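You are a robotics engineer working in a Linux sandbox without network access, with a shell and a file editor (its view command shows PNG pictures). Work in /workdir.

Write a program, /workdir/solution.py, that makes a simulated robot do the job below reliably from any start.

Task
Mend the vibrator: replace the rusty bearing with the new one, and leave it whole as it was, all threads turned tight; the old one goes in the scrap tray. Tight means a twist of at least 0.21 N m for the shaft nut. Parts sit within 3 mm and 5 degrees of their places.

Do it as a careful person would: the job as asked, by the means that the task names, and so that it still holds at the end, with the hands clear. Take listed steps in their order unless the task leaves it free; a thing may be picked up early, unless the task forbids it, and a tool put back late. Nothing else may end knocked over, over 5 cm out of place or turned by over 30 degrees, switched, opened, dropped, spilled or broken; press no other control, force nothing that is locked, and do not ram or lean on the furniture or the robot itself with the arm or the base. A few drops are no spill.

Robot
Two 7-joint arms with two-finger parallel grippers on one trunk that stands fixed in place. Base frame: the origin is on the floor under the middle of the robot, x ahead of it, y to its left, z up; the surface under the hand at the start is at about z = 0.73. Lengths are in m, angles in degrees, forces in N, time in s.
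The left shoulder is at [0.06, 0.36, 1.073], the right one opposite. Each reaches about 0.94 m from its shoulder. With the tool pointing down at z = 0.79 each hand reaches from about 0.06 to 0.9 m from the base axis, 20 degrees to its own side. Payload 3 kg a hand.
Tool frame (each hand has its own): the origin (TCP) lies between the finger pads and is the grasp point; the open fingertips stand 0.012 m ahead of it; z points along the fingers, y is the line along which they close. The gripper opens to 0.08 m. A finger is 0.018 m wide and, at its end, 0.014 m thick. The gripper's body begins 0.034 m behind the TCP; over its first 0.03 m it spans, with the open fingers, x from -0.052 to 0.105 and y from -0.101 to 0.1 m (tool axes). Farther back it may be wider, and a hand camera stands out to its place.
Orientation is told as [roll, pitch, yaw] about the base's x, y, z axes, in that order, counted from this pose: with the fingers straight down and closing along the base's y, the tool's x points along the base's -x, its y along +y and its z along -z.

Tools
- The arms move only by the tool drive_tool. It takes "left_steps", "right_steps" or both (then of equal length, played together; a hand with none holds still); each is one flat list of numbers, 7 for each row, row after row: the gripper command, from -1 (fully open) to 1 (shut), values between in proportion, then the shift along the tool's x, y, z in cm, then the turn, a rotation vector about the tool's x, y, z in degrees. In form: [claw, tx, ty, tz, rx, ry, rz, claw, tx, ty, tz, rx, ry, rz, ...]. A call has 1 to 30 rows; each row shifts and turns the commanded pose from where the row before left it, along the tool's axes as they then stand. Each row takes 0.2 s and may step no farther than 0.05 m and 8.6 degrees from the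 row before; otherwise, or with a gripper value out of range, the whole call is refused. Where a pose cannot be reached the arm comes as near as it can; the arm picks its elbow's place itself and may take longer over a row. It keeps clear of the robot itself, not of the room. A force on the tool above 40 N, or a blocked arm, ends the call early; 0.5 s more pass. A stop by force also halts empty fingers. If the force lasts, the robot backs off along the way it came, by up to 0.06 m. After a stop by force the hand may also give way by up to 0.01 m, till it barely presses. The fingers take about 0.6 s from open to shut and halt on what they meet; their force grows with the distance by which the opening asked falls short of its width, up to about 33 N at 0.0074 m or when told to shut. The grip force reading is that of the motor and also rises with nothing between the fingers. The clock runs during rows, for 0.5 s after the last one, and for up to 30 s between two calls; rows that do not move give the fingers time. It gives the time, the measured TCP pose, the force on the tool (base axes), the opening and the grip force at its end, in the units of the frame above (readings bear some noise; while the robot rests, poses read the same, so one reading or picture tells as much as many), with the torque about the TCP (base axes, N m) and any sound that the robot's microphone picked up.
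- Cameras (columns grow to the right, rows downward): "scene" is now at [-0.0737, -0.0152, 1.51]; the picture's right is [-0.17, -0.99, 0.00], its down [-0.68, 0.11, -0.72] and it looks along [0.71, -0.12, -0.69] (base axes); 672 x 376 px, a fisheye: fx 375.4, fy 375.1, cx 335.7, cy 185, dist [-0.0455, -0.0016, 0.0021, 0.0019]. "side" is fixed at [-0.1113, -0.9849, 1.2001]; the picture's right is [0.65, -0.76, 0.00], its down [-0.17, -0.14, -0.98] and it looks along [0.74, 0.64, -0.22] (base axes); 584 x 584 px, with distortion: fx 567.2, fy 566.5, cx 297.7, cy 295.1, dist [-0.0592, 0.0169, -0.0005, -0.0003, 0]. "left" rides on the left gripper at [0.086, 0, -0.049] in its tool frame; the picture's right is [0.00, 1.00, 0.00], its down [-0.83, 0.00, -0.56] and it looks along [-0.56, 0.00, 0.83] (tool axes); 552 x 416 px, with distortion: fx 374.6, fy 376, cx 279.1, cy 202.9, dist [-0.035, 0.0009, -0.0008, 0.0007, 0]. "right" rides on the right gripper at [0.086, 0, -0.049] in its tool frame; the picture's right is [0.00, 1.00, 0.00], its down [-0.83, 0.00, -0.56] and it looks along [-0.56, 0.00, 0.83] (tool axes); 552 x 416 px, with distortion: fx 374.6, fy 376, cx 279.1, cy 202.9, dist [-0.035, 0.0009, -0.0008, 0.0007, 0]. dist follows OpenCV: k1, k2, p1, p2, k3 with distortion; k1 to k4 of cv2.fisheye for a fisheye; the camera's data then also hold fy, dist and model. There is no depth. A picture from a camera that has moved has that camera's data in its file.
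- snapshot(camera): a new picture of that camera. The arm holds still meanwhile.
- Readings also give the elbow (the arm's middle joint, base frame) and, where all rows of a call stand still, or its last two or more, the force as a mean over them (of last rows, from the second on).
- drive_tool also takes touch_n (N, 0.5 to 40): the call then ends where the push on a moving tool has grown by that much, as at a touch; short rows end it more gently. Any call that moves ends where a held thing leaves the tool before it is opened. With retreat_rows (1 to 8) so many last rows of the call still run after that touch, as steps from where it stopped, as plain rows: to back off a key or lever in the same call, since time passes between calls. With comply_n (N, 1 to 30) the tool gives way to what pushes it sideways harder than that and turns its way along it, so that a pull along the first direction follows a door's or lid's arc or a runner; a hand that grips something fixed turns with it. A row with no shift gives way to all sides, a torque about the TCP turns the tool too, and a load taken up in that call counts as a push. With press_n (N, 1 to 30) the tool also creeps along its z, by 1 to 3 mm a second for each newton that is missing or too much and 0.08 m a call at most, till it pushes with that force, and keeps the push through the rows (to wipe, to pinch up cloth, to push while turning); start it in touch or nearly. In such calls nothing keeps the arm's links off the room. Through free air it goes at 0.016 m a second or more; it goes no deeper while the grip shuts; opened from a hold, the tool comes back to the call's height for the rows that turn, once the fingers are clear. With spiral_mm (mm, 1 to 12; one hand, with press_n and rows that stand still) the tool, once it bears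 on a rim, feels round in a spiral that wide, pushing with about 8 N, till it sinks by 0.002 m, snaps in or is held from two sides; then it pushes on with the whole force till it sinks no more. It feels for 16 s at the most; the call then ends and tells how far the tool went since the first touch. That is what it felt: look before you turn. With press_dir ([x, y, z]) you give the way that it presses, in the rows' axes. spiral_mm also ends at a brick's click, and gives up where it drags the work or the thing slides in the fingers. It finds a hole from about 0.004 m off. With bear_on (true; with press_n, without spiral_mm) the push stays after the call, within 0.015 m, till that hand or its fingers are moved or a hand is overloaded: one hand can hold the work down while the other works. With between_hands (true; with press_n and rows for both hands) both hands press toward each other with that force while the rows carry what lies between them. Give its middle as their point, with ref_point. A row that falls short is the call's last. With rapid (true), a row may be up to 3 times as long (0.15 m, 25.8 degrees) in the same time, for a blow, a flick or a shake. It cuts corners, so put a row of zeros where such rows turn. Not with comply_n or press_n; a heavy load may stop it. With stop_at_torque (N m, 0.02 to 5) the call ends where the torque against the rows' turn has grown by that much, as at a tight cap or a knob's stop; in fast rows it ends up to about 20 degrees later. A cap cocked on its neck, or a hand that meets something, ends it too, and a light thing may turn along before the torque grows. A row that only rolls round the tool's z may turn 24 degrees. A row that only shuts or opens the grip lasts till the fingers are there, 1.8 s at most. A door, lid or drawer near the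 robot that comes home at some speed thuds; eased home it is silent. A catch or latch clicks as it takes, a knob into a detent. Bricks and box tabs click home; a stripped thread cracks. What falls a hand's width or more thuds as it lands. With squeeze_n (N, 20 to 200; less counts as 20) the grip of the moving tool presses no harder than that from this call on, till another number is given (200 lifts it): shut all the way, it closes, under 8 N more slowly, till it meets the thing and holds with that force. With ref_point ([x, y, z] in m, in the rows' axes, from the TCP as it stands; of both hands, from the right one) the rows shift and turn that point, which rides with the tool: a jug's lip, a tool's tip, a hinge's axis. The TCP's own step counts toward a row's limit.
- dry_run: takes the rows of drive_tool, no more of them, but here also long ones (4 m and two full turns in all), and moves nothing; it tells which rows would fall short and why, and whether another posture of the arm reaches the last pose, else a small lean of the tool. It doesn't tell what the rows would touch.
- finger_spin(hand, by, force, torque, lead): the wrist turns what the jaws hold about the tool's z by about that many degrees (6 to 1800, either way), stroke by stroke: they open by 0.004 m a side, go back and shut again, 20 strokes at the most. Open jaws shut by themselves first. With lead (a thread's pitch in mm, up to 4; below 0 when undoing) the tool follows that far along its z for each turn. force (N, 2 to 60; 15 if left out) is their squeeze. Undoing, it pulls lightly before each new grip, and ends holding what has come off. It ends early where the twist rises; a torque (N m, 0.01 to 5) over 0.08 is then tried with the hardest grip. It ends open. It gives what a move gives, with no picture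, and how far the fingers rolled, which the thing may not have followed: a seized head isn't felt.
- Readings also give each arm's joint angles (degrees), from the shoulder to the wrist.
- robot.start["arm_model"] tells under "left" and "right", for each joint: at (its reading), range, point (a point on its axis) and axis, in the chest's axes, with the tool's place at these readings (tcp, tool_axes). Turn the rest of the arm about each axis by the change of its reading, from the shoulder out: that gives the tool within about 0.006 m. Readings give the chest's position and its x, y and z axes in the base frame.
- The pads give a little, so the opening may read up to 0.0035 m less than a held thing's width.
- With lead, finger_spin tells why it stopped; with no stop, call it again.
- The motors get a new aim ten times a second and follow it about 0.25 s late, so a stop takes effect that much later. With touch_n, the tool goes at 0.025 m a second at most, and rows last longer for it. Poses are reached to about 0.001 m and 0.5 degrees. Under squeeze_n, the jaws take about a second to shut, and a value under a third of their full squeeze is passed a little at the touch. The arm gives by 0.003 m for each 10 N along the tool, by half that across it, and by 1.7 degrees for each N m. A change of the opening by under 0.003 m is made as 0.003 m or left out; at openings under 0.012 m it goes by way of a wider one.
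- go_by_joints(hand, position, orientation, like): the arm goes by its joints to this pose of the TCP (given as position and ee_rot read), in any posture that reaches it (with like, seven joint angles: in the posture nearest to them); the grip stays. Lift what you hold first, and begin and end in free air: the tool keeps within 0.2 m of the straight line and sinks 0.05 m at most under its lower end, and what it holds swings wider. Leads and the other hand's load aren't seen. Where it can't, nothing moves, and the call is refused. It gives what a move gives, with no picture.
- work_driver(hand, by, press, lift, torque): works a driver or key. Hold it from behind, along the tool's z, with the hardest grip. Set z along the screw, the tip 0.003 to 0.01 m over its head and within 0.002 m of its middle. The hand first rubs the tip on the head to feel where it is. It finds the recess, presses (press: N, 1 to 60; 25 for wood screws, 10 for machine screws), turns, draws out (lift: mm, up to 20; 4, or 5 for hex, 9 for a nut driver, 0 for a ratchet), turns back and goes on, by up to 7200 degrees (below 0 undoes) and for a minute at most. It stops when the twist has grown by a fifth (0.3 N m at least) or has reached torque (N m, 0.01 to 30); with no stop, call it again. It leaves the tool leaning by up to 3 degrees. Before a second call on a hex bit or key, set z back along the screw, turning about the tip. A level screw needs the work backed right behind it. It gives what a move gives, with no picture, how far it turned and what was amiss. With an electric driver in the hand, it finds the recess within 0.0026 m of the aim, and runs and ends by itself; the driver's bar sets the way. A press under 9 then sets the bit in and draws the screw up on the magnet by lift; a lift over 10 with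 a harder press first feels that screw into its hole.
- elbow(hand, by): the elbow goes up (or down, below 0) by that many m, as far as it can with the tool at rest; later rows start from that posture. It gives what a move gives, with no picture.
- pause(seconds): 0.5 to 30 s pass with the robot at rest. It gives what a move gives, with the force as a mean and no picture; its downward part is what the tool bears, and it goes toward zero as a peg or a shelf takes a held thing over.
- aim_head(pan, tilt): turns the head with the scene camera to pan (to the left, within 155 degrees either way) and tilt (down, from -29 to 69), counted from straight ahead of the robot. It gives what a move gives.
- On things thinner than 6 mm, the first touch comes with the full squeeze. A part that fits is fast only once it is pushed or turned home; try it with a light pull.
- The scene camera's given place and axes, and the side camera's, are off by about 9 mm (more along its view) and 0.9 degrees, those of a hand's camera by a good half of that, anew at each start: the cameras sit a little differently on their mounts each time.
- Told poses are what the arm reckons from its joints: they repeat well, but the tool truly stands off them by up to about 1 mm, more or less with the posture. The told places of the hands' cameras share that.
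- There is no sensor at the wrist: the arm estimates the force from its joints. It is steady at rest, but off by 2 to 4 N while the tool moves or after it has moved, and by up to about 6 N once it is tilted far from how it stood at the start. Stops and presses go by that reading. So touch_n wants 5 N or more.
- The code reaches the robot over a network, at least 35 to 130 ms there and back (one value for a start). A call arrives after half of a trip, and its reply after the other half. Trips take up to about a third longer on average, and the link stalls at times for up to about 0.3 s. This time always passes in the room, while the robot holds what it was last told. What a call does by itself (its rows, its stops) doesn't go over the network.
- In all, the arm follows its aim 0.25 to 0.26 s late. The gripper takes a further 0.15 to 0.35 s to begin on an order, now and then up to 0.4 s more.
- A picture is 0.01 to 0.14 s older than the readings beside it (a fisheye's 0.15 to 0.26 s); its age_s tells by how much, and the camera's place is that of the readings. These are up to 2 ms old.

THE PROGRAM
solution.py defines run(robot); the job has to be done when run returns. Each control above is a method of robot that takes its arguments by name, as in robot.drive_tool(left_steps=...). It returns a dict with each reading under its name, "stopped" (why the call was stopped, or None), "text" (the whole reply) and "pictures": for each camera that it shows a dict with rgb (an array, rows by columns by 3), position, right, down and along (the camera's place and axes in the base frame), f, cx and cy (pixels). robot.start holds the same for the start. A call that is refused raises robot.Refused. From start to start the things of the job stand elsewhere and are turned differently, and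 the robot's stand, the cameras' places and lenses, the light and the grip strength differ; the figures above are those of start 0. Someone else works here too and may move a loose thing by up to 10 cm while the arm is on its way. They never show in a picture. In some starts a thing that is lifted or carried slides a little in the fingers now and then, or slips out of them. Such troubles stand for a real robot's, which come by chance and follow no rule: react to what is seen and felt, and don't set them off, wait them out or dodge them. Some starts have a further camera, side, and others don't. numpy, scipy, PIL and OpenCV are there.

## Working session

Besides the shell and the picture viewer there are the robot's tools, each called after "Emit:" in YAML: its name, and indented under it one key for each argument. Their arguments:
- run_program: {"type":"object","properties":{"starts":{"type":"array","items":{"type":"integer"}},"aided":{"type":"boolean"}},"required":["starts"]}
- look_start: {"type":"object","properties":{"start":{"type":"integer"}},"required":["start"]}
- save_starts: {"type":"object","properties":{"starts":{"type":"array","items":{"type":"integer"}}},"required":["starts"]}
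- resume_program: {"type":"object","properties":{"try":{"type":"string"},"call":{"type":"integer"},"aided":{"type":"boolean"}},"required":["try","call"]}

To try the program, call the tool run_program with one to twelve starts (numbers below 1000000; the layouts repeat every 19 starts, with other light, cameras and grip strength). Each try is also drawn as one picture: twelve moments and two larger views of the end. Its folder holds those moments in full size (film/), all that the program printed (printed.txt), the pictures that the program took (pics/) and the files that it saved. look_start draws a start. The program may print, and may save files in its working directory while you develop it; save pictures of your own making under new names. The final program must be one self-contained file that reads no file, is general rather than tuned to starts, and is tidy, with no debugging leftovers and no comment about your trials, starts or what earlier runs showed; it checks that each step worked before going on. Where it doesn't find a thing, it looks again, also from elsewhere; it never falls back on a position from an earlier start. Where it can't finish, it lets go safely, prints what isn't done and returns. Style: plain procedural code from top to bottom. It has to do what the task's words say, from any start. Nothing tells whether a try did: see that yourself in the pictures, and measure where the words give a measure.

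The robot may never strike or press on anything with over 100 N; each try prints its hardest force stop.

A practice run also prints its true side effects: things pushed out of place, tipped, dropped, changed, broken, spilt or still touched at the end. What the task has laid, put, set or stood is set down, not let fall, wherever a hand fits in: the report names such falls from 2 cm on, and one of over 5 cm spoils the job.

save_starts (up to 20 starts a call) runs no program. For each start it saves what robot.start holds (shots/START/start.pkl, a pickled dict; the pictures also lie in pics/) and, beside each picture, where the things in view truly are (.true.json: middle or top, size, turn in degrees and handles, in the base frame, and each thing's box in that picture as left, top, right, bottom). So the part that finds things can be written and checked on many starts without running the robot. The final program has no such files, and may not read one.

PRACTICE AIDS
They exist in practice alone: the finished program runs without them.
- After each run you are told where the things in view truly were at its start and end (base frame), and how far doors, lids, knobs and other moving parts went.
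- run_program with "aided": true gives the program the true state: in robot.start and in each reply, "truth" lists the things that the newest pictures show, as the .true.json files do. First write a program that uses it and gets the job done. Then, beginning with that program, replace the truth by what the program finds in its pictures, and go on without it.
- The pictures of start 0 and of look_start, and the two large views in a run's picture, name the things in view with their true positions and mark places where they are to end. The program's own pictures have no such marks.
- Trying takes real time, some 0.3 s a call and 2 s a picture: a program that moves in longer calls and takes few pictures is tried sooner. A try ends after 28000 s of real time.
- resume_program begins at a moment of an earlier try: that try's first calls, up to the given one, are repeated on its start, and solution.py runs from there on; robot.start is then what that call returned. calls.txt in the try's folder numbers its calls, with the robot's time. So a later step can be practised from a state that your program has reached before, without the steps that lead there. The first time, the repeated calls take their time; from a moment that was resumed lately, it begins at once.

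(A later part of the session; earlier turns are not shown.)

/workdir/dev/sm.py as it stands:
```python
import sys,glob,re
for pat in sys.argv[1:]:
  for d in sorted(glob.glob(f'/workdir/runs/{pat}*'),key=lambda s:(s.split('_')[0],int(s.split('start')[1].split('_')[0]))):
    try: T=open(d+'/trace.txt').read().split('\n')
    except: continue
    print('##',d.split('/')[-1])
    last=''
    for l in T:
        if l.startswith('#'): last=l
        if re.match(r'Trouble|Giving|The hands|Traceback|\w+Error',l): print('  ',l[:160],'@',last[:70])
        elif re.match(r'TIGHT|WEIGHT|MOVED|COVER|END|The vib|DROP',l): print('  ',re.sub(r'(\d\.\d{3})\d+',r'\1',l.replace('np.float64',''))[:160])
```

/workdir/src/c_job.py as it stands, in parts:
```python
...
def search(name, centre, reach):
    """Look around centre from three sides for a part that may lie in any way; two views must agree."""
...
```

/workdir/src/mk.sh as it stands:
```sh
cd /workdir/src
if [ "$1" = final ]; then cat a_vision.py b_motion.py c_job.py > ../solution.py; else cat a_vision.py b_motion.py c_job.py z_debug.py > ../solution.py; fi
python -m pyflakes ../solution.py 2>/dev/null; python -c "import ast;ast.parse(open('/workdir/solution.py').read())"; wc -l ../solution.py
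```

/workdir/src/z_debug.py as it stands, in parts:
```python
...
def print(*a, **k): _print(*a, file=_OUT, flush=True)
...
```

Emit:
run_program:
  starts: [128,140,119,126]
  aided: true

```text
start 128: the program ran to its end; ended at 733 s after 419 calls; force stops 0; side effects: none; picture: runs/028_start128/film.png
truly, at the start (base frame, m): new bearing middle [0.626, 0.087, 0.74], turned -18.0 degrees; weight cover middle [0.73, -0.15, 0.867], turned -90.0 degrees; scrap tray top [0.78, 0.067, 0.734], turned -89.0 degrees; scrap tray middle [0.78, 0.067, 0.745], turned -89.0 degrees
truly, at the end (base frame, m): new bearing middle [0.73, -0.15, 0.827], turned -90.0 degrees; half-moon weight middle [0.719, -0.151, 0.855], turned -85.0 degrees; half-moon weight middle [0.719, -0.151, 0.867], turned -85.0 degrees; shaft nut middle [0.73, -0.15, 0.881], turned 4.0 degrees; weight cover middle [0.542, -0.5, 0.786], turned -90.0 degrees; rusty bearing middle [0.775, 0.062, 0.744], turned -57.0 degrees; scrap tray top [0.78, 0.067, 0.734], turned -89.0 degrees

start 140: the program ran to its end; ended at 734 s after 401 calls; force stops 0; side effects: none; picture: runs/028_start140/film.png
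truly, at the start (base frame, m): new bearing middle [0.594, -0.046, 0.74], turned 163.0 degrees; weight cover middle [0.78, -0.1, 0.867], turned -90.0 degrees; scrap tray top [0.726, 0.136, 0.734], turned -43.0 degrees
truly, at the end (base frame, m): new bearing middle [0.78, -0.099, 0.827], turned 90.0 degrees; half-moon weight middle [0.769, -0.101, 0.867], turned -85.0 degrees; weight cover middle [0.601, -0.458, 0.786], turned -90.0 degrees; rusty bearing middle [0.728, 0.129, 0.744], turned -99.0 degrees; scrap tray top [0.726, 0.136, 0.734], turned -43.0 degrees

start 119: the program ran to its end; ended at 880 s after 465 calls; force stops 0; side effects: none; picture: runs/028_start119/film.png
truly, at the start (base frame, m): new bearing middle [0.58, -0.026, 0.74], turned 153.0 degrees; weight cover middle [0.68, -0.2, 0.867], turned -90.0 degrees; scrap tray top [0.765, 0.101, 0.734], turned -102.0 degrees
truly, at the end (base frame, m): new bearing middle [0.68, -0.2, 0.827], turned 90.0 degrees; half-moon weight middle [0.669, -0.201, 0.855], turned -85.0 degrees; half-moon weight middle [0.669, -0.201, 0.867], turned -84.0 degrees; shaft nut middle [0.68, -0.2, 0.881], turned -94.0 degrees; weight cover middle [0.501, -0.56, 0.786], turned -90.0 degrees; rusty bearing middle [0.769, 0.095, 0.744], turned 25.0 degrees; scrap tray top [0.765, 0.101, 0.734], turned -102.0 degrees

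start 126: the program ran to its end; ended at 816 s after 447 calls; force stops 0; side effects: none; picture: runs/028_start126/film.png
truly, at the start (base frame, m): new bearing middle [0.619, 0.14, 0.74], turned -24.0 degrees; weight cover middle [0.73, 0.0, 0.867], turned -90.0 degrees; scrap tray top [0.903, 0.248, 0.734], turned -109.0 degrees
truly, at the end (base frame, m): new bearing middle [0.731, 0.0, 0.827], turned -90.0 degrees; half-moon weight middle [0.719, -0.001, 0.855], turned -86.0 degrees; half-moon weight middle [0.719, -0.001, 0.867], turned -86.0 degrees; shaft nut middle [0.73, 0.0, 0.881], turned 4.0 degrees; weight cover middle [0.541, -0.359, 0.786], turned -90.0 degrees; rusty bearing middle [0.886, 0.247, 0.744], turned -109.0 degrees; scrap tray top [0.903, 0.248, 0.734], turned -109.0 degrees
```

```bash
cd /workdir && python dev/sm.py 028 | cut -c1-150;  python - <<'E'
import glob,re,numpy as np
for d in sorted(glob.glob('/workdir/runs/028*')):
    for l in open(d+'/trace.txt'):
        if l.startswith('PROFILE'):
            a,b=[np.array(eval(x)) for x in re.findall(r'\[.*?\]',l)]; idle=np.median(a[-10:])
            print(d[-8:],l.split()[1:3],'idle %.2f'%idle,np.round(-(a-idle).reshape(-1,2).mean(1),2)[:12],b[:14].tolist())
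E
```

```text
## 028_start119
   Trouble with the old bearing: stopped in row 4 (left hand): the held thing left the tool. @ #206 [374] follow<travel<scrap<persist l n=30  p [0.359
   WEIGHT [4.1 4.3] [-86.0, -86.0]
   Trouble with the nut: stopped in row 5 (right hand): the held thing left the tool. @ #321 [585] follow<travel<thread_on<put_on r n=17  p [0.4757, -
   TIGHT 0.027 0.43 48.3
   Giving up: enough. Not done: put on the nut, true up the nut, put on the cover @ #463 [872] follow<move<tighten<put_on r n=3  p [0.6791, -0.1989, 0
   END 879.5 calls 465 pics 85 cpu 42
## 028_start126
   Trouble with the new bearing: stopped in row 9 (right hand): the held thing left the tool. @ #235 [426] follow<travel<thread_on<put_on r n=14  p [0
   Trouble with the lower weight: stopped in row 11 (right hand): the held thing left the tool. @ #281 [516] follow<travel<thread_on<put_on r n=20  p 
   WEIGHT [3.  3.7] [-86.0, -87.0]
   TIGHT 0.027 0.41 36.9
   Giving up: enough. Not done: put on the nut, true up the nut, put on the cover @ #445 [806] follow<move<tighten<put_on r n=3  p [0.7299, -0.0003, 0
   END 815.5 calls 447 pics 81 cpu 36
## 028_start128
   WEIGHT [3.5 4.1] [-86.0, -86.0]
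   TIGHT 0.028 0.28 31.7
   Giving up: enough. Not done: put on the nut, true up the nut, put on the cover @ #417 [725] follow<move<tighten<put_on r n=3  p [0.7294, -0.1498, 0
   END 733.3 calls 419 pics 71 cpu 20
## 028_start140
   WEIGHT [3.3 3.5] [-86.0, -86.0]
   TIGHT 0.027 0.34 32.6
   Giving up: enough. Not done: put on the nut, true up the nut, put on the cover @ #399 [725] follow<move<tighten<put_on r n=3  p [0.7803, -0.1002, 0
   END 733.5 calls 401 pics 71 cpu 19
start119 ['built', '48.6'] idle -0.14 [-0.09 -0.02 -0.05 -0.03 -0.11 -0.08 -0.11 -0.06 -0.07 -0.09  0.02 -0.04] [0, 0, 0, 0, 0, 0, 0, 0, 0, 0, 0, 0, 0, 0]
start119 ['mine', '47.5'] idle -0.38 [ 0.37  0.16  0.18  0.05  0.01  0.01 -0.18 -0.39 -0.37 -0.11 -0.05 -0.06] [11, 11, 14, 14, 16, 19, 19, 19, 19, 19, 19, 19, 16, 14]
start126 ['built', '37.4'] idle -0.09 [-0.08 -0.08 -0.08 -0.01  0.04 -0.02 -0.04 -0.08 -0.14 -0.06 -0.1  -0.01] [20, 20, 20, 20, 20, 20, 20, 20, 20, 20, 20, 20, 20, 20]
start126 ['mine', '37.1'] idle -0.16 [ 0.05  0.08  0.06  0.15 -0.07  0.01 -0.12 -0.45 -0.04  0.1   0.04  0.04] [13, 17, 17, 17, 20, 20, 20, 20, 20, 20, 17, 17, 13, 9]
start128 ['built', '32.2'] idle -0.01 [-0.   -0.02  0.05  0.02 -0.   -0.08  0.03 -0.   -0.08  0.02  0.02  0.04] [21, 21, 21, 21, 21, 21, 21, 21, 21, 21, 21, 21, 21, 21]
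start128 ['mine', '32.2'] idle -0.13 [ 0.11  0.12  0.05 -0.01 -0.   -0.13 -0.08 -0.11 -0.03  0.14  0.08 -0.02] [14, 15, 17, 18, 20, 20, 21, 21, 21, 21, 20, 18, 16, 14]
start140 ['built', '33.0'] idle 0.10 [-0.06 -0.01 -0.   -0.05 -0.01 -0.03 -0.05 -0.08 -0.04  0.04 -0.    0.02] [21, 21, 21, 21, 21, 21, 21, 21, 21, 21, 21, 21, 21, 21]
start140 ['mine', '33.5'] idle -0.15 [ 0.14  0.08  0.14  0.06 -0.1  -0.13 -0.16 -0.31 -0.08 -0.02 -0.01 -0.04] [13, 15, 17, 18, 19, 21, 21, 21, 21, 21, 21, 18, 17, 13]
```

```bash
cd /workdir && for r in 028_start128 028_start119 027_start128 027_start140 027_start141; do echo $r; grep -n "find nut\|grip_nut<\|unscrew<" runs/$r/trace.txt | head -7 | cut -c1-190; done
```

```text
028_start128
58:      find nut [729.7, -149.9, 872.5] yaw 0.3 tilt 0.0 q 0.83 [0.18] 
65:      find nut [729.9, -149.8, 872.1] yaw 0.4 tilt 0.0 q 0.55 [] 
66:#45 [72] grip_nut<_profile<unscrew<lift_off r n=3  p [0.7294, -0.1501, 0.888] e [0.0, -0.2, 0.3] F [-1.8, 0.4, 1.6] Mz 0.0 o 0.0401 g 0.1 
70:#49 [76] jaws<grip_nut<_profile<unscrew r n=2  p [0.7302, -0.1499, 0.8901] e [0.0, -0.2, 0.3] F [-2.5, -3.5, 0.8] Mz -0.02 o 0.0293 g 32.1 
71:#50 [78] _profile<unscrew<lift_off<take_off r n=4  p [0.7302, -0.1499, 0.8901] e [0.0, -0.2, 2.8] F [-0.8, -1.1, 0.6] Mz 0.03 o 0.0293 g 32.3 
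72:#51 [79] _profile<unscrew<lift_off<take_off r n=4  p [0.7302, -0.1499, 0.8901] e [0.0, -0.2, 5.4] F [-1.1, -0.8, 0.4] Mz -0.05 o 0.0293 g 32.2 
73:#52 [80] _profile<unscrew<lift_off<take_off r n=4  p [0.7302, -0.1499, 0.8901] e [0.0, -0.2, 7.9] F [-1.3, -0.8, 0.2] Mz 0.03 o 0.0293 g 31.8 
028_start119
54:      find nut [679.3, -198.7, 873.2] yaw -0.0 tilt 0.0 q 0.85 [0.16] 
59:      find nut [679.6, -198.8, 873.1] yaw -0.2 tilt 0.0 q 0.73 [] 
60:#39 [69] grip_nut<_profile<unscrew<lift_off r n=4  p [0.6786, -0.1979, 0.8898] e [0.2, -0.1, -30.2] F [0.3, 0.3, -0.5] Mz -0.03 o 0.0398 g 0.1 
63:#42 [72] jaws<grip_nut<_profile<unscrew r n=2  p [0.6796, -0.1986, 0.8902] e [0.2, -0.2, -30.0] F [1.0, 0.8, -0.4] Mz -0.01 o 0.028 g 48.2 
64:#43 [74] _profile<unscrew<lift_off<take_off r n=4  p [0.6796, -0.1986, 0.8902] e [0.1, -0.1, -27.6] F [0.5, -0.2, 0.2] Mz 0.01 o 0.0272 g 48.0 
65:#44 [75] _profile<unscrew<lift_off<take_off r n=4  p [0.6796, -0.1986, 0.8902] e [0.1, -0.1, -25.4] F [0.4, 1.4, 0.4] Mz -0.12 o 0.0272 g 48.0 
66:#45 [77] _profile<unscrew<lift_off<take_off r n=4  p [0.6796, -0.1986, 0.8902] e [0.1, -0.1, -22.8] F [0.7, 0.5, -0.4] Mz -0.12 o 0.0272 g 48.1 
027_start128
56:      find nut [730.0, -149.7, 872.4] yaw 0.3 tilt 0.0 q 0.84 [] 
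64:      find nut [729.7, -149.5, 872.5] yaw 0.4 tilt 0.0 q 0.58 [0.18] 
65:#44 [72] grip_nut<unscrew<lift_off<take_off r n=5  p [0.7298, -0.1488, 0.889] e [0.3, 0.0, -59.8] F [-1.5, 0.5, 0.5] Mz 0.08 o 0.0401 g 0.1 
69:#48 [76] jaws<grip_nut<unscrew<lift_off r n=2  p [0.7299, -0.1499, 0.8888] e [0.3, 0.0, -59.7] F [2.1, 1.4, 0.7] Mz -0.02 o 0.0284 g 32.0 
70:#49 [81] unscrew<lift_off<take_off<persist r n=25  p [0.73, -0.1499, 0.8902] e [0.0, 0.0, -149.3] F [-0.7, -0.9, 3.8] Mz -0.03 o 0.0283 g 31.9 
71:#50 [85] grip_nut<unscrew<lift_off<take_off r n=14  p [0.7295, -0.1499, 0.8887] e [0.1, -0.1, -59.6] F [-1.5, -0.9, 1.0] Mz 0.01 o 0.0403 g 0.1 
75:#54 [89] jaws<grip_nut<unscrew<lift_off r n=2  p [0.7296, -0.1496, 0.89] e [0.1, -0.1, -59.4] F [-1.0, -0.6, 2.0] Mz 0.01 o 0.0283 g 32.3 
027_start140
59:      find nut [780.0, -100.6, 874.1] yaw -0.2 tilt 0.0 q 0.83 [0.22, 0.15] 
64:      find nut [780.1, -100.5, 874.1] yaw -0.3 tilt 0.0 q 0.76 [0.29] 
65:#44 [72] grip_nut<unscrew<lift_off<take_off r n=5  p [0.7802, -0.1004, 0.8907] e [0.0, 0.1, -60.5] F [-0.5, 0.9, 0.0] Mz -0.03 o 0.04 g 0.0 
66:#45 [74] jaws<grip_nut<unscrew<lift_off r n=2  p [0.7809, -0.1013, 0.8902] e [0.0, 0.1, -60.5] F [2.4, 1.6, -2.0] Mz -0.07 o 0.0282 g 33.4 
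67:#46 [79] unscrew<lift_off<take_off<persist r n=25  p [0.7803, -0.1006, 0.8901] e [0.1, 0.0, -150.5] F [3.0, 0.9, -1.4] Mz 0.07 o 0.0273 g 33.0 
68:#47 [83] grip_nut<unscrew<lift_off<take_off r n=14  p [0.7801, -0.1007, 0.8897] e [0.3, 0.0, -60.4] F [1.2, 0.2, -1.0] Mz -0.01 o 0.0403 g 0.1 
70:#49 [85] jaws<grip_nut<unscrew<lift_off r n=2  p [0.7808, -0.1006, 0.8911] e [-0.1, 0.2, -60.2] F [3.8, 1.8, -0.7] Mz 0.04 o 0.0273 g 33.5 
027_start141
57:      find nut [679.7, -99.6, 872.9] yaw -0.2 tilt 0.0 q 0.84 [] 
62:      find nut [679.8, -99.9, 873.0] yaw 0.5 tilt 0.0 q 0.79 [] 
63:#42 [74] grip_nut<unscrew<lift_off<take_off r n=5  p [0.6805, -0.0994, 0.8887] e [0.1, -0.3, -59.8] F [0.6, -0.3, 0.8] Mz 0.21 o 0.0398 g 0.1 
67:#46 [79] jaws<grip_nut<unscrew<lift_off r n=2  p [0.6797, -0.0994, 0.8888] e [0.5, 0.0, -59.6] F [1.9, 1.9, 1.2] Mz 0.13 o 0.0282 g 44.9 
68:#47 [84] unscrew<lift_off<take_off<persist r n=25  p [0.6805, -0.0998, 0.8898] e [0.2, 0.1, -149.4] F [3.4, -1.0, 2.5] Mz 0.05 o 0.0272 g 45.1 
69:#48 [88] grip_nut<unscrew<lift_off<take_off r n=14  p [0.6798, -0.0998, 0.8892] e [0.3, 0.1, -59.8] F [-1.1, -0.4, 0.9] Mz 0.06 o 0.0401 g 0.0 
71:#50 [91] jaws<grip_nut<unscrew<lift_off r n=2  p [0.6799, -0.0997, 0.8899] e [0.2, 0.0, -59.6] F [0.2, 0.7, 1.3] Mz 0.06 o 0.0272 g 45.1 
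```

```bash
cd /workdir && cat > dev/tw.py <<'E'
import sys,glob,re,numpy as np
for pat in sys.argv[1:]:
  for d in sorted(glob.glob(f'/workdir/runs/{pat}*')):
    try: T=open(d+'/trace.txt').read().split('\n')
    except: continue
    seq=[]; idle=[]; first=False
    for l in T:
        if l.startswith('TIGHT'):
            i=np.median(idle); print(d.split('/')[-1],'g',g,'strokes',len(idle),f'idle {i:.2f}',' '.join(f'{t-i:.2f}/{o}' if o else '..' for t,o in seq[-13:])); seq=[]; idle=[]
        if l.startswith('#') and 'jaws<grip_nut<tighten' in l: first=True; seq.append((0,None))
        elif l.startswith('#') and re.match(r'#\d+ \[\d+\] tighten',l):
            if 'stop_at' in l: seq.append((0,None)); continue
            t=float(re.search(r'Mz (\S+)',l)[1]); o=round(float(re.search(r' o (\S+)',l)[1])*1e4)-200; g=re.search(r' g (\S+)',l)[1]
            if first: idle.append(t); first=False
            seq.append((t,o))
E
python dev/tw.py 027 028
```

```text
027_start128 g 31.8 strokes 9 idle 0.02 .. 0.11/74 0.24/74 0.28/74 0.17/74 0.14/74 0.24/74 0.22/74 0.26/74 0.53/74 0.43/74 0.45/75 0.24/78
027_start131 g 42.6 strokes 9 idle 0.03 0.14/73 0.20/73 0.21/73 0.13/73 0.33/73 0.17/73 0.18/73 0.30/73 0.21/73 0.23/73 0.68/73 0.51/75 0.20/78
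027_start133 g 43.3 strokes 9 idle 0.09 0.13/71 0.20/71 0.24/71 0.32/71 0.08/71 0.23/71 0.33/71 0.43/71 0.64/71 0.17/71 0.43/74 0.52/74 0.31/77
027_start134 g 39.1 strokes 9 idle 0.08 -0.03/74 .. 0.09/74 .. 0.31/74 0.16/74 0.26/74 0.36/74 0.50/74 0.47/74 0.44/74 0.37/77 0.30/83
027_start135 g 44.0 strokes 9 idle 0.12 0.21/73 0.27/73 0.14/73 0.14/73 0.16/73 0.12/73 0.09/73 0.26/73 0.30/73 0.39/73 0.42/73 0.34/76 0.21/79
027_start136 g 41.1 strokes 9 idle 0.12 .. .. 0.06/74 .. 0.22/74 0.29/74 0.25/74 0.53/74 0.58/74 0.38/74 0.53/74 0.43/77 0.32/81
027_start137 g 33.7 strokes 9 idle 0.03 .. 0.00/74 .. 0.15/74 0.06/74 0.14/74 0.26/74 0.25/74 0.19/74 0.28/74 0.31/74 0.33/74 0.36/78
027_start140 g 32.4 strokes 9 idle 0.05 .. .. 0.10/73 .. 0.08/73 .. 0.28/73 0.29/73 0.40/73 0.14/73 0.29/73 0.23/74 0.20/77
027_start141 g 44.9 strokes 9 idle 0.04 .. 0.22/72 0.33/72 0.12/72 0.26/72 0.35/72 0.27/72 0.26/72 0.34/72 0.32/72 0.41/72 0.45/75 0.51/79
027_start150 g 41.3 strokes 9 idle -0.09 .. 0.37/74 0.30/74 0.16/74 0.27/74 0.25/74 0.30/74 0.27/74 0.45/74 0.48/74 0.33/74 0.64/74 0.52/78
028_start119 g 48.3 strokes 9 idle -0.14 0.17/91 0.11/91 0.11/91 0.06/88 .. 0.21/72 0.31/72 0.22/72 0.33/72 0.43/72 0.54/72 0.35/74 0.57/77
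028_start126 g 36.9 strokes 9 idle 0.05 0.17/74 .. -0.01/74 .. 0.08/74 .. 0.11/74 0.15/74 0.33/74 0.26/74 0.32/74 0.36/74 0.36/78
028_start128 g 31.7 strokes 9 idle 0.06 .. 0.10/74 0.04/74 .. 0.09/74 .. 0.38/74 0.12/74 0.25/74 0.24/74 0.24/74 0.41/77 0.22/81
028_start140 g 32.6 strokes 9 idle 0.09 .. .. 0.02/73 .. 0.07/73 .. 0.35/73 0.35/73 0.33/73 0.55/73 0.33/73 0.42/74 0.25/78
```

```bash
cd /workdir && sh src/mk.sh
```

```text
1617 ../solution.py
```

Emit:
run_program:
  starts: [142,143,144,145,146,147,148,149,151,152,153,138]
  aided: true

```text
start 142: the program ran to its end; ended at 666 s after 366 calls; force stops 0; side effects: none; picture: runs/029_start142/film.png
truly, at the start (base frame, m): new bearing middle [0.472, 0.049, 0.74], turned 107.0 degrees; weight cover middle [0.68, -0.05, 0.867], turned -90.0 degrees; scrap tray top [0.75, 0.217, 0.734], turned -65.0 degrees; scrap tray middle [0.75, 0.217, 0.745], turned -65.0 degrees
truly, at the end (base frame, m): new bearing middle [0.68, -0.05, 0.827], turned 90.0 degrees; weight cover middle [0.68, -0.05, 0.867], turned -89.0 degrees; rusty bearing middle [0.743, 0.219, 0.744], turned -42.0 degrees; scrap tray top [0.75, 0.217, 0.734], turned -65.0 degrees

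start 143: the program ran to its end; ended at 688 s after 361 calls; force stops 0; side effects: none; picture: runs/029_start143/film.png
truly, at the start (base frame, m): new bearing middle [0.689, 0.102, 0.74], turned 103.0 degrees; weight cover middle [0.68, -0.05, 0.867], turned -90.0 degrees; scrap tray top [0.835, 0.18, 0.734], turned -73.0 degrees; leaflet middle [0.881, -0.205, 0.863], turned -93.0 degrees
truly, at the end (base frame, m): new bearing middle [0.681, -0.05, 0.827], turned 90.0 degrees; weight cover middle [0.68, -0.05, 0.867], turned -89.0 degrees; rusty bearing middle [0.825, 0.195, 0.744], turned -47.0 degrees; scrap tray top [0.835, 0.18, 0.734], turned -73.0 degrees

start 144: the program ran to its end; ended at 780 s after 436 calls; force stops 0; side effects: none; picture: runs/029_start144/film.png
truly, at the start (base frame, m): new bearing middle [0.611, 0.043, 0.74], turned 107.0 degrees; weight cover middle [0.68, -0.15, 0.867], turned -90.0 degrees; scrap tray top [0.822, 0.12, 0.734], turned -110.0 degrees
truly, at the end (base frame, m): new bearing middle [0.68, -0.149, 0.827], turned 90.0 degrees; weight cover middle [0.68, -0.15, 0.867], turned -90.0 degrees; rusty bearing middle [0.815, 0.117, 0.744], turned -94.0 degrees; scrap tray top [0.822, 0.12, 0.734], turned -110.0 degrees

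start 145: the program ran to its end; ended at 684 s after 353 calls; force stops 0; side effects: none; picture: runs/029_start145/film.png
truly, at the start (base frame, m): new bearing middle [0.619, 0.141, 0.74], turned -24.0 degrees; weight cover middle [0.73, 0.0, 0.867], turned -90.0 degrees; scrap tray top [0.903, 0.249, 0.734], turned -109.0 degrees
truly, at the end (base frame, m): new bearing middle [0.73, 0.0, 0.827], turned 90.0 degrees; weight cover middle [0.73, 0.0, 0.867], turned -90.0 degrees; rusty bearing middle [0.888, 0.248, 0.744], turned -109.0 degrees; scrap tray top [0.903, 0.249, 0.734], turned -109.0 degrees

start 146: the program ran to its end; ended at 783 s after 417 calls; force stops 1, the hardest at 51 N; side effects: none; picture: runs/029_start146/film.png
truly, at the start (base frame, m): new bearing middle [0.526, -0.157, 0.74], turned 171.0 degrees; weight cover middle [0.68, -0.1, 0.867], turned -90.0 degrees; scrap tray top [0.756, 0.135, 0.734], turned 8.0 degrees; scrap tray middle [0.756, 0.135, 0.745], turned 8.0 degrees
truly, at the end (base frame, m): new bearing middle [0.68, -0.1, 0.827], turned 90.0 degrees; weight cover middle [0.68, -0.1, 0.867], turned -90.0 degrees; rusty bearing middle [0.761, 0.141, 0.744], turned -123.0 degrees; scrap tray top [0.756, 0.135, 0.734], turned 8.0 degrees

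start 147: the program ran to its end; ended at 772 s after 413 calls; force stops 0; side effects: none; picture: runs/029_start147/film.png
truly, at the start (base frame, m): new bearing middle [0.626, 0.087, 0.74], turned -18.0 degrees; weight cover middle [0.73, -0.15, 0.867], turned -90.0 degrees; scrap tray top [0.78, 0.068, 0.734], turned -89.0 degrees
truly, at the end (base frame, m): new bearing middle [0.731, -0.15, 0.827], turned -90.0 degrees; weight cover middle [0.73, -0.15, 0.867], turned -88.0 degrees; rusty bearing middle [0.775, 0.053, 0.744], turned -62.0 degrees; scrap tray top [0.78, 0.068, 0.734], turned -89.0 degrees

start 148: the program ran to its end; ended at 753 s after 429 calls; force stops 0; side effects: none; picture: runs/029_start148/film.png
truly, at the start (base frame, m): new bearing middle [0.602, -0.069, 0.74], turned 98.0 degrees; weight cover middle [0.68, -0.2, 0.867], turned -90.0 degrees; scrap tray top [0.772, 0.102, 0.734], turned -66.0 degrees
truly, at the end (base frame, m): new bearing middle [0.68, -0.2, 0.827], turned 89.0 degrees; weight cover middle [0.68, -0.2, 0.867], turned -88.0 degrees; rusty bearing middle [0.784, 0.089, 0.744], turned -35.0 degrees; scrap tray top [0.772, 0.102, 0.734], turned -66.0 degrees

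start 149: the program ran to its end; ended at 745 s after 390 calls; force stops 0; side effects: none; picture: runs/029_start149/film.png
truly, at the start (base frame, m): new bearing middle [0.463, 0.017, 0.74], turned -23.0 degrees; weight cover middle [0.68, -0.1, 0.867], turned -90.0 degrees; scrap tray top [0.801, 0.123, 0.734], turned 85.0 degrees; leaflet middle [0.933, -0.293, 0.863], turned -92.0 degrees
truly, at the end (base frame, m): new bearing middle [0.68, -0.099, 0.827], turned -91.0 degrees; weight cover middle [0.68, -0.1, 0.867], turned -90.0 degrees; rusty bearing middle [0.796, 0.118, 0.744], turned -48.0 degrees; scrap tray top [0.801, 0.123, 0.734], turned 85.0 degrees

start 151: the program ran to its end; ended at 735 s after 397 calls; force stops 1, the hardest at 40 N; side effects: none; picture: runs/029_start151/film.png
truly, at the start (base frame, m): new bearing middle [0.55, 0.001, 0.74], turned 73.0 degrees; weight cover middle [0.68, -0.05, 0.867], turned -90.0 degrees; scrap tray top [0.753, 0.133, 0.734], turned -23.0 degrees
truly, at the end (base frame, m): new bearing middle [0.68, -0.049, 0.827], turned 90.0 degrees; weight cover middle [0.68, -0.05, 0.867], turned -89.0 degrees; rusty bearing middle [0.73, 0.149, 0.744], turned -78.0 degrees; scrap tray top [0.753, 0.133, 0.734], turned -23.0 degrees

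start 152: the program ran to its end; ended at 702 s after 376 calls; force stops 0; side effects: none; picture: runs/029_start152/film.png
truly, at the start (base frame, m): new bearing middle [0.436, -0.072, 0.74], turned -19.0 degrees; weight cover middle [0.73, -0.15, 0.867], turned -90.0 degrees; scrap tray top [0.778, 0.143, 0.734], turned -102.0 degrees
truly, at the end (base frame, m): new bearing middle [0.731, -0.15, 0.827], turned -90.0 degrees; spacer collar middle [0.73, -0.149, 0.843], turned -79.0 degrees; weight cover middle [0.73, -0.15, 0.867], turned -89.0 degrees; rusty bearing middle [0.774, 0.15, 0.744], turned -66.0 degrees; scrap tray top [0.778, 0.143, 0.734], turned -102.0 degrees

start 153: the program ran to its end; ended at 698 s after 374 calls; force stops 0; side effects: none; picture: runs/029_start153/film.png
truly, at the start (base frame, m): new bearing middle [0.78, 0.12, 0.74], turned 162.0 degrees; weight cover middle [0.73, 0.0, 0.867], turned -90.0 degrees; scrap tray top [0.753, 0.284, 0.734], turned -86.0 degrees
truly, at the end (base frame, m): new bearing middle [0.73, 0.0, 0.827], turned 90.0 degrees; half-moon weight middle [0.719, 0.001, 0.867], turned -93.0 degrees; weight cover middle [0.73, 0.0, 0.867], turned -90.0 degrees; rusty bearing middle [0.747, 0.279, 0.744], turned -41.0 degrees; scrap tray top [0.753, 0.284, 0.734], turned -86.0 degrees

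start 138: the program ran to its end; ended at 675 s after 371 calls; force stops 0; side effects: none; picture: runs/029_start138/film.png
truly, at the start (base frame, m): new bearing middle [0.58, -0.027, 0.74], turned 153.0 degrees; weight cover middle [0.68, -0.2, 0.867], turned -90.0 degrees; scrap tray top [0.765, 0.1, 0.734], turned -102.0 degrees
truly, at the end (base frame, m): new bearing middle [0.68, -0.2, 0.827], turned 90.0 degrees; weight cover middle [0.68, -0.2, 0.867], turned -89.0 degrees; rusty bearing middle [0.768, 0.094, 0.744], turned -70.0 degrees; scrap tray top [0.765, 0.1, 0.734], turned -102.0 degrees
```

```bash
cd /workdir; cat > dev/s2.py <<'E'
import sys,glob,re
for pat in sys.argv[1:]:
  for d in sorted(glob.glob(f'/workdir/runs/{pat}*'),key=lambda s:(s.split('_')[0],int(s.split('start')[1].split('_')[0]))):
    try: T=open(d+'/trace.txt').read().split('\n')
    except: continue
    last=''; out=[]; w=[]
    for l in T:
        if l.startswith('#'): last=l
        if 'left the tool' in l and l.startswith('Trouble'): w.append('slip:'+l[17:].split(':')[0]+last.split()[0])
        elif re.match(r'Trouble|Giving|The hands|The weights|Traceback|\w+Error|MOVED',l): out.append('   '+l[:130]+' @'+last[:60])
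        elif l.startswith('WEIGHT'): w.append(l[7:])
        elif l.startswith('The vib'): w.append('MENDED')
        elif l.startswith('END'): w.append(l.split()[1]+'s')
    print(d.split('/')[-1],*w); [print(o) for o in out[:9]]
E
python dev/s2.py 029
```

```text
029_start138 [4.1 3.9] [-86.0, -86.0] [-2.3 -2.6] [-92.0, -92.0] MENDED 674.7s
029_start142 [3.  3.3] [-87.0, -87.0] [-1.1 -0.9] [-91.0, -91.0] MENDED 666.3s
029_start143 [3.7 3.9] [-86.0, -86.0] [-0.7 -0.8] [-91.0, -91.0] MENDED 687.7s
029_start144 [3.  3.6] [-86.0, -87.0] [-1.7 -1.3] [-91.0, -92.0] MENDED 779.8s
029_start145 [3.8 3.5] [-86.0, -86.0] [-2.  -2.4] [-92.0, -92.0] MENDED 683.6s
029_start146 slip:lower weight#113 slip:lower weight#132 [3.2 3.5] [94.0, -86.0] [-1.8 -1.5] [89.0, -92.0] MENDED 782.5s
   Trouble with the lower weight: stopped in row 1 (right hand): the force on the tool passed its limit at 51 N (the readings are fro @#114 [214] jaws<let_go<make_safe<persist r n=2  p [0.6795, -
029_start147 [3.  3.3] [-87.0, -87.0] [-3.5 -3.2] [-93.0, -93.0] MENDED 772.4s
   Trouble with the cover: the cover does not snap on. @#370 [690] follow<move<press_home<press_home r n=2  p [0.73,
029_start148 [3.6 3.6] [-87.0, -86.0] [-1.  -1.4] [-91.0, -91.0] MENDED 753.0s
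029_start149 slip:lower weight#114 [2.9 3.3] [-87.0, -87.0] [-4.  -3.7] [-94.0, -94.0] MENDED 744.5s
029_start151 slip:old bearing#197 [3.2 3.9] [-86.0, -86.0] [-1.7 -1.7] [-92.0, -92.0] MENDED 735.1s
   Trouble with the nut: stopped in row 8 (right hand): the force on the tool passed its limit at 40 N (the readings are from after t @#83 [160] follow<move<feel<lower_onto r n=12 {'touch_n': 7} 
029_start152 [3.4 3.4] [-87.0, -86.0] [-2.4 -2.4] [-92.0, -92.0] MENDED 702.5s
   Trouble with the old bearing: the fingers missed the old bearing. @#164 [307] jaws<close_on<pick_up<scrap l n=2  p [0.4801, 0.0
029_start153 [4.  4.3] [-86.0, -86.0] [-2.9 -2.7] [-93.0, -93.0] MENDED 698.4s
```

```bash
cd /workdir && ls && ls src dev && wc -l src/*.py && cat src/mk.sh
```

```text
dev
pics
runs
shots
solution.py
src
start0
dev:
a_v3.py
a_v4.py
a_vision_v1.py
a_vision_v2.py
b_v1.py
b_v2.py
b_v3.py
ba.py
c_v1.py
c_v2.py
c_v3.py
cam.py
dm.py
drop.py
e1.py
e2.py
e3.py
e4.py
e5.py
e6.py
e7.py
e8.py
e9.py
ed.py
kin.py
lg.py
lib0.py
m0.pkl
mont.py
ortho.py
s2.py
sm.py
tw.py
vt.py
wy.py
x.sh
x0r.npy

src:
a_vision.py
b_motion.py
c_job.py
mk.sh
z_debug.py
  397 src/a_vision.py
  304 src/b_motion.py
  838 src/c_job.py
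   78 src/z_debug.py
 1617 total
cd /workdir/src
if [ "$1" = final ]; then cat a_vision.py b_motion.py c_job.py > ../solution.py; else cat a_vision.py b_motion.py c_job.py z_debug.py > ../solution.py; fi
python -m pyflakes ../solution.py 2>/dev/null; python -c "import ast;ast.parse(open('/workdir/solution.py').read())"; wc -l ../solution.py
```

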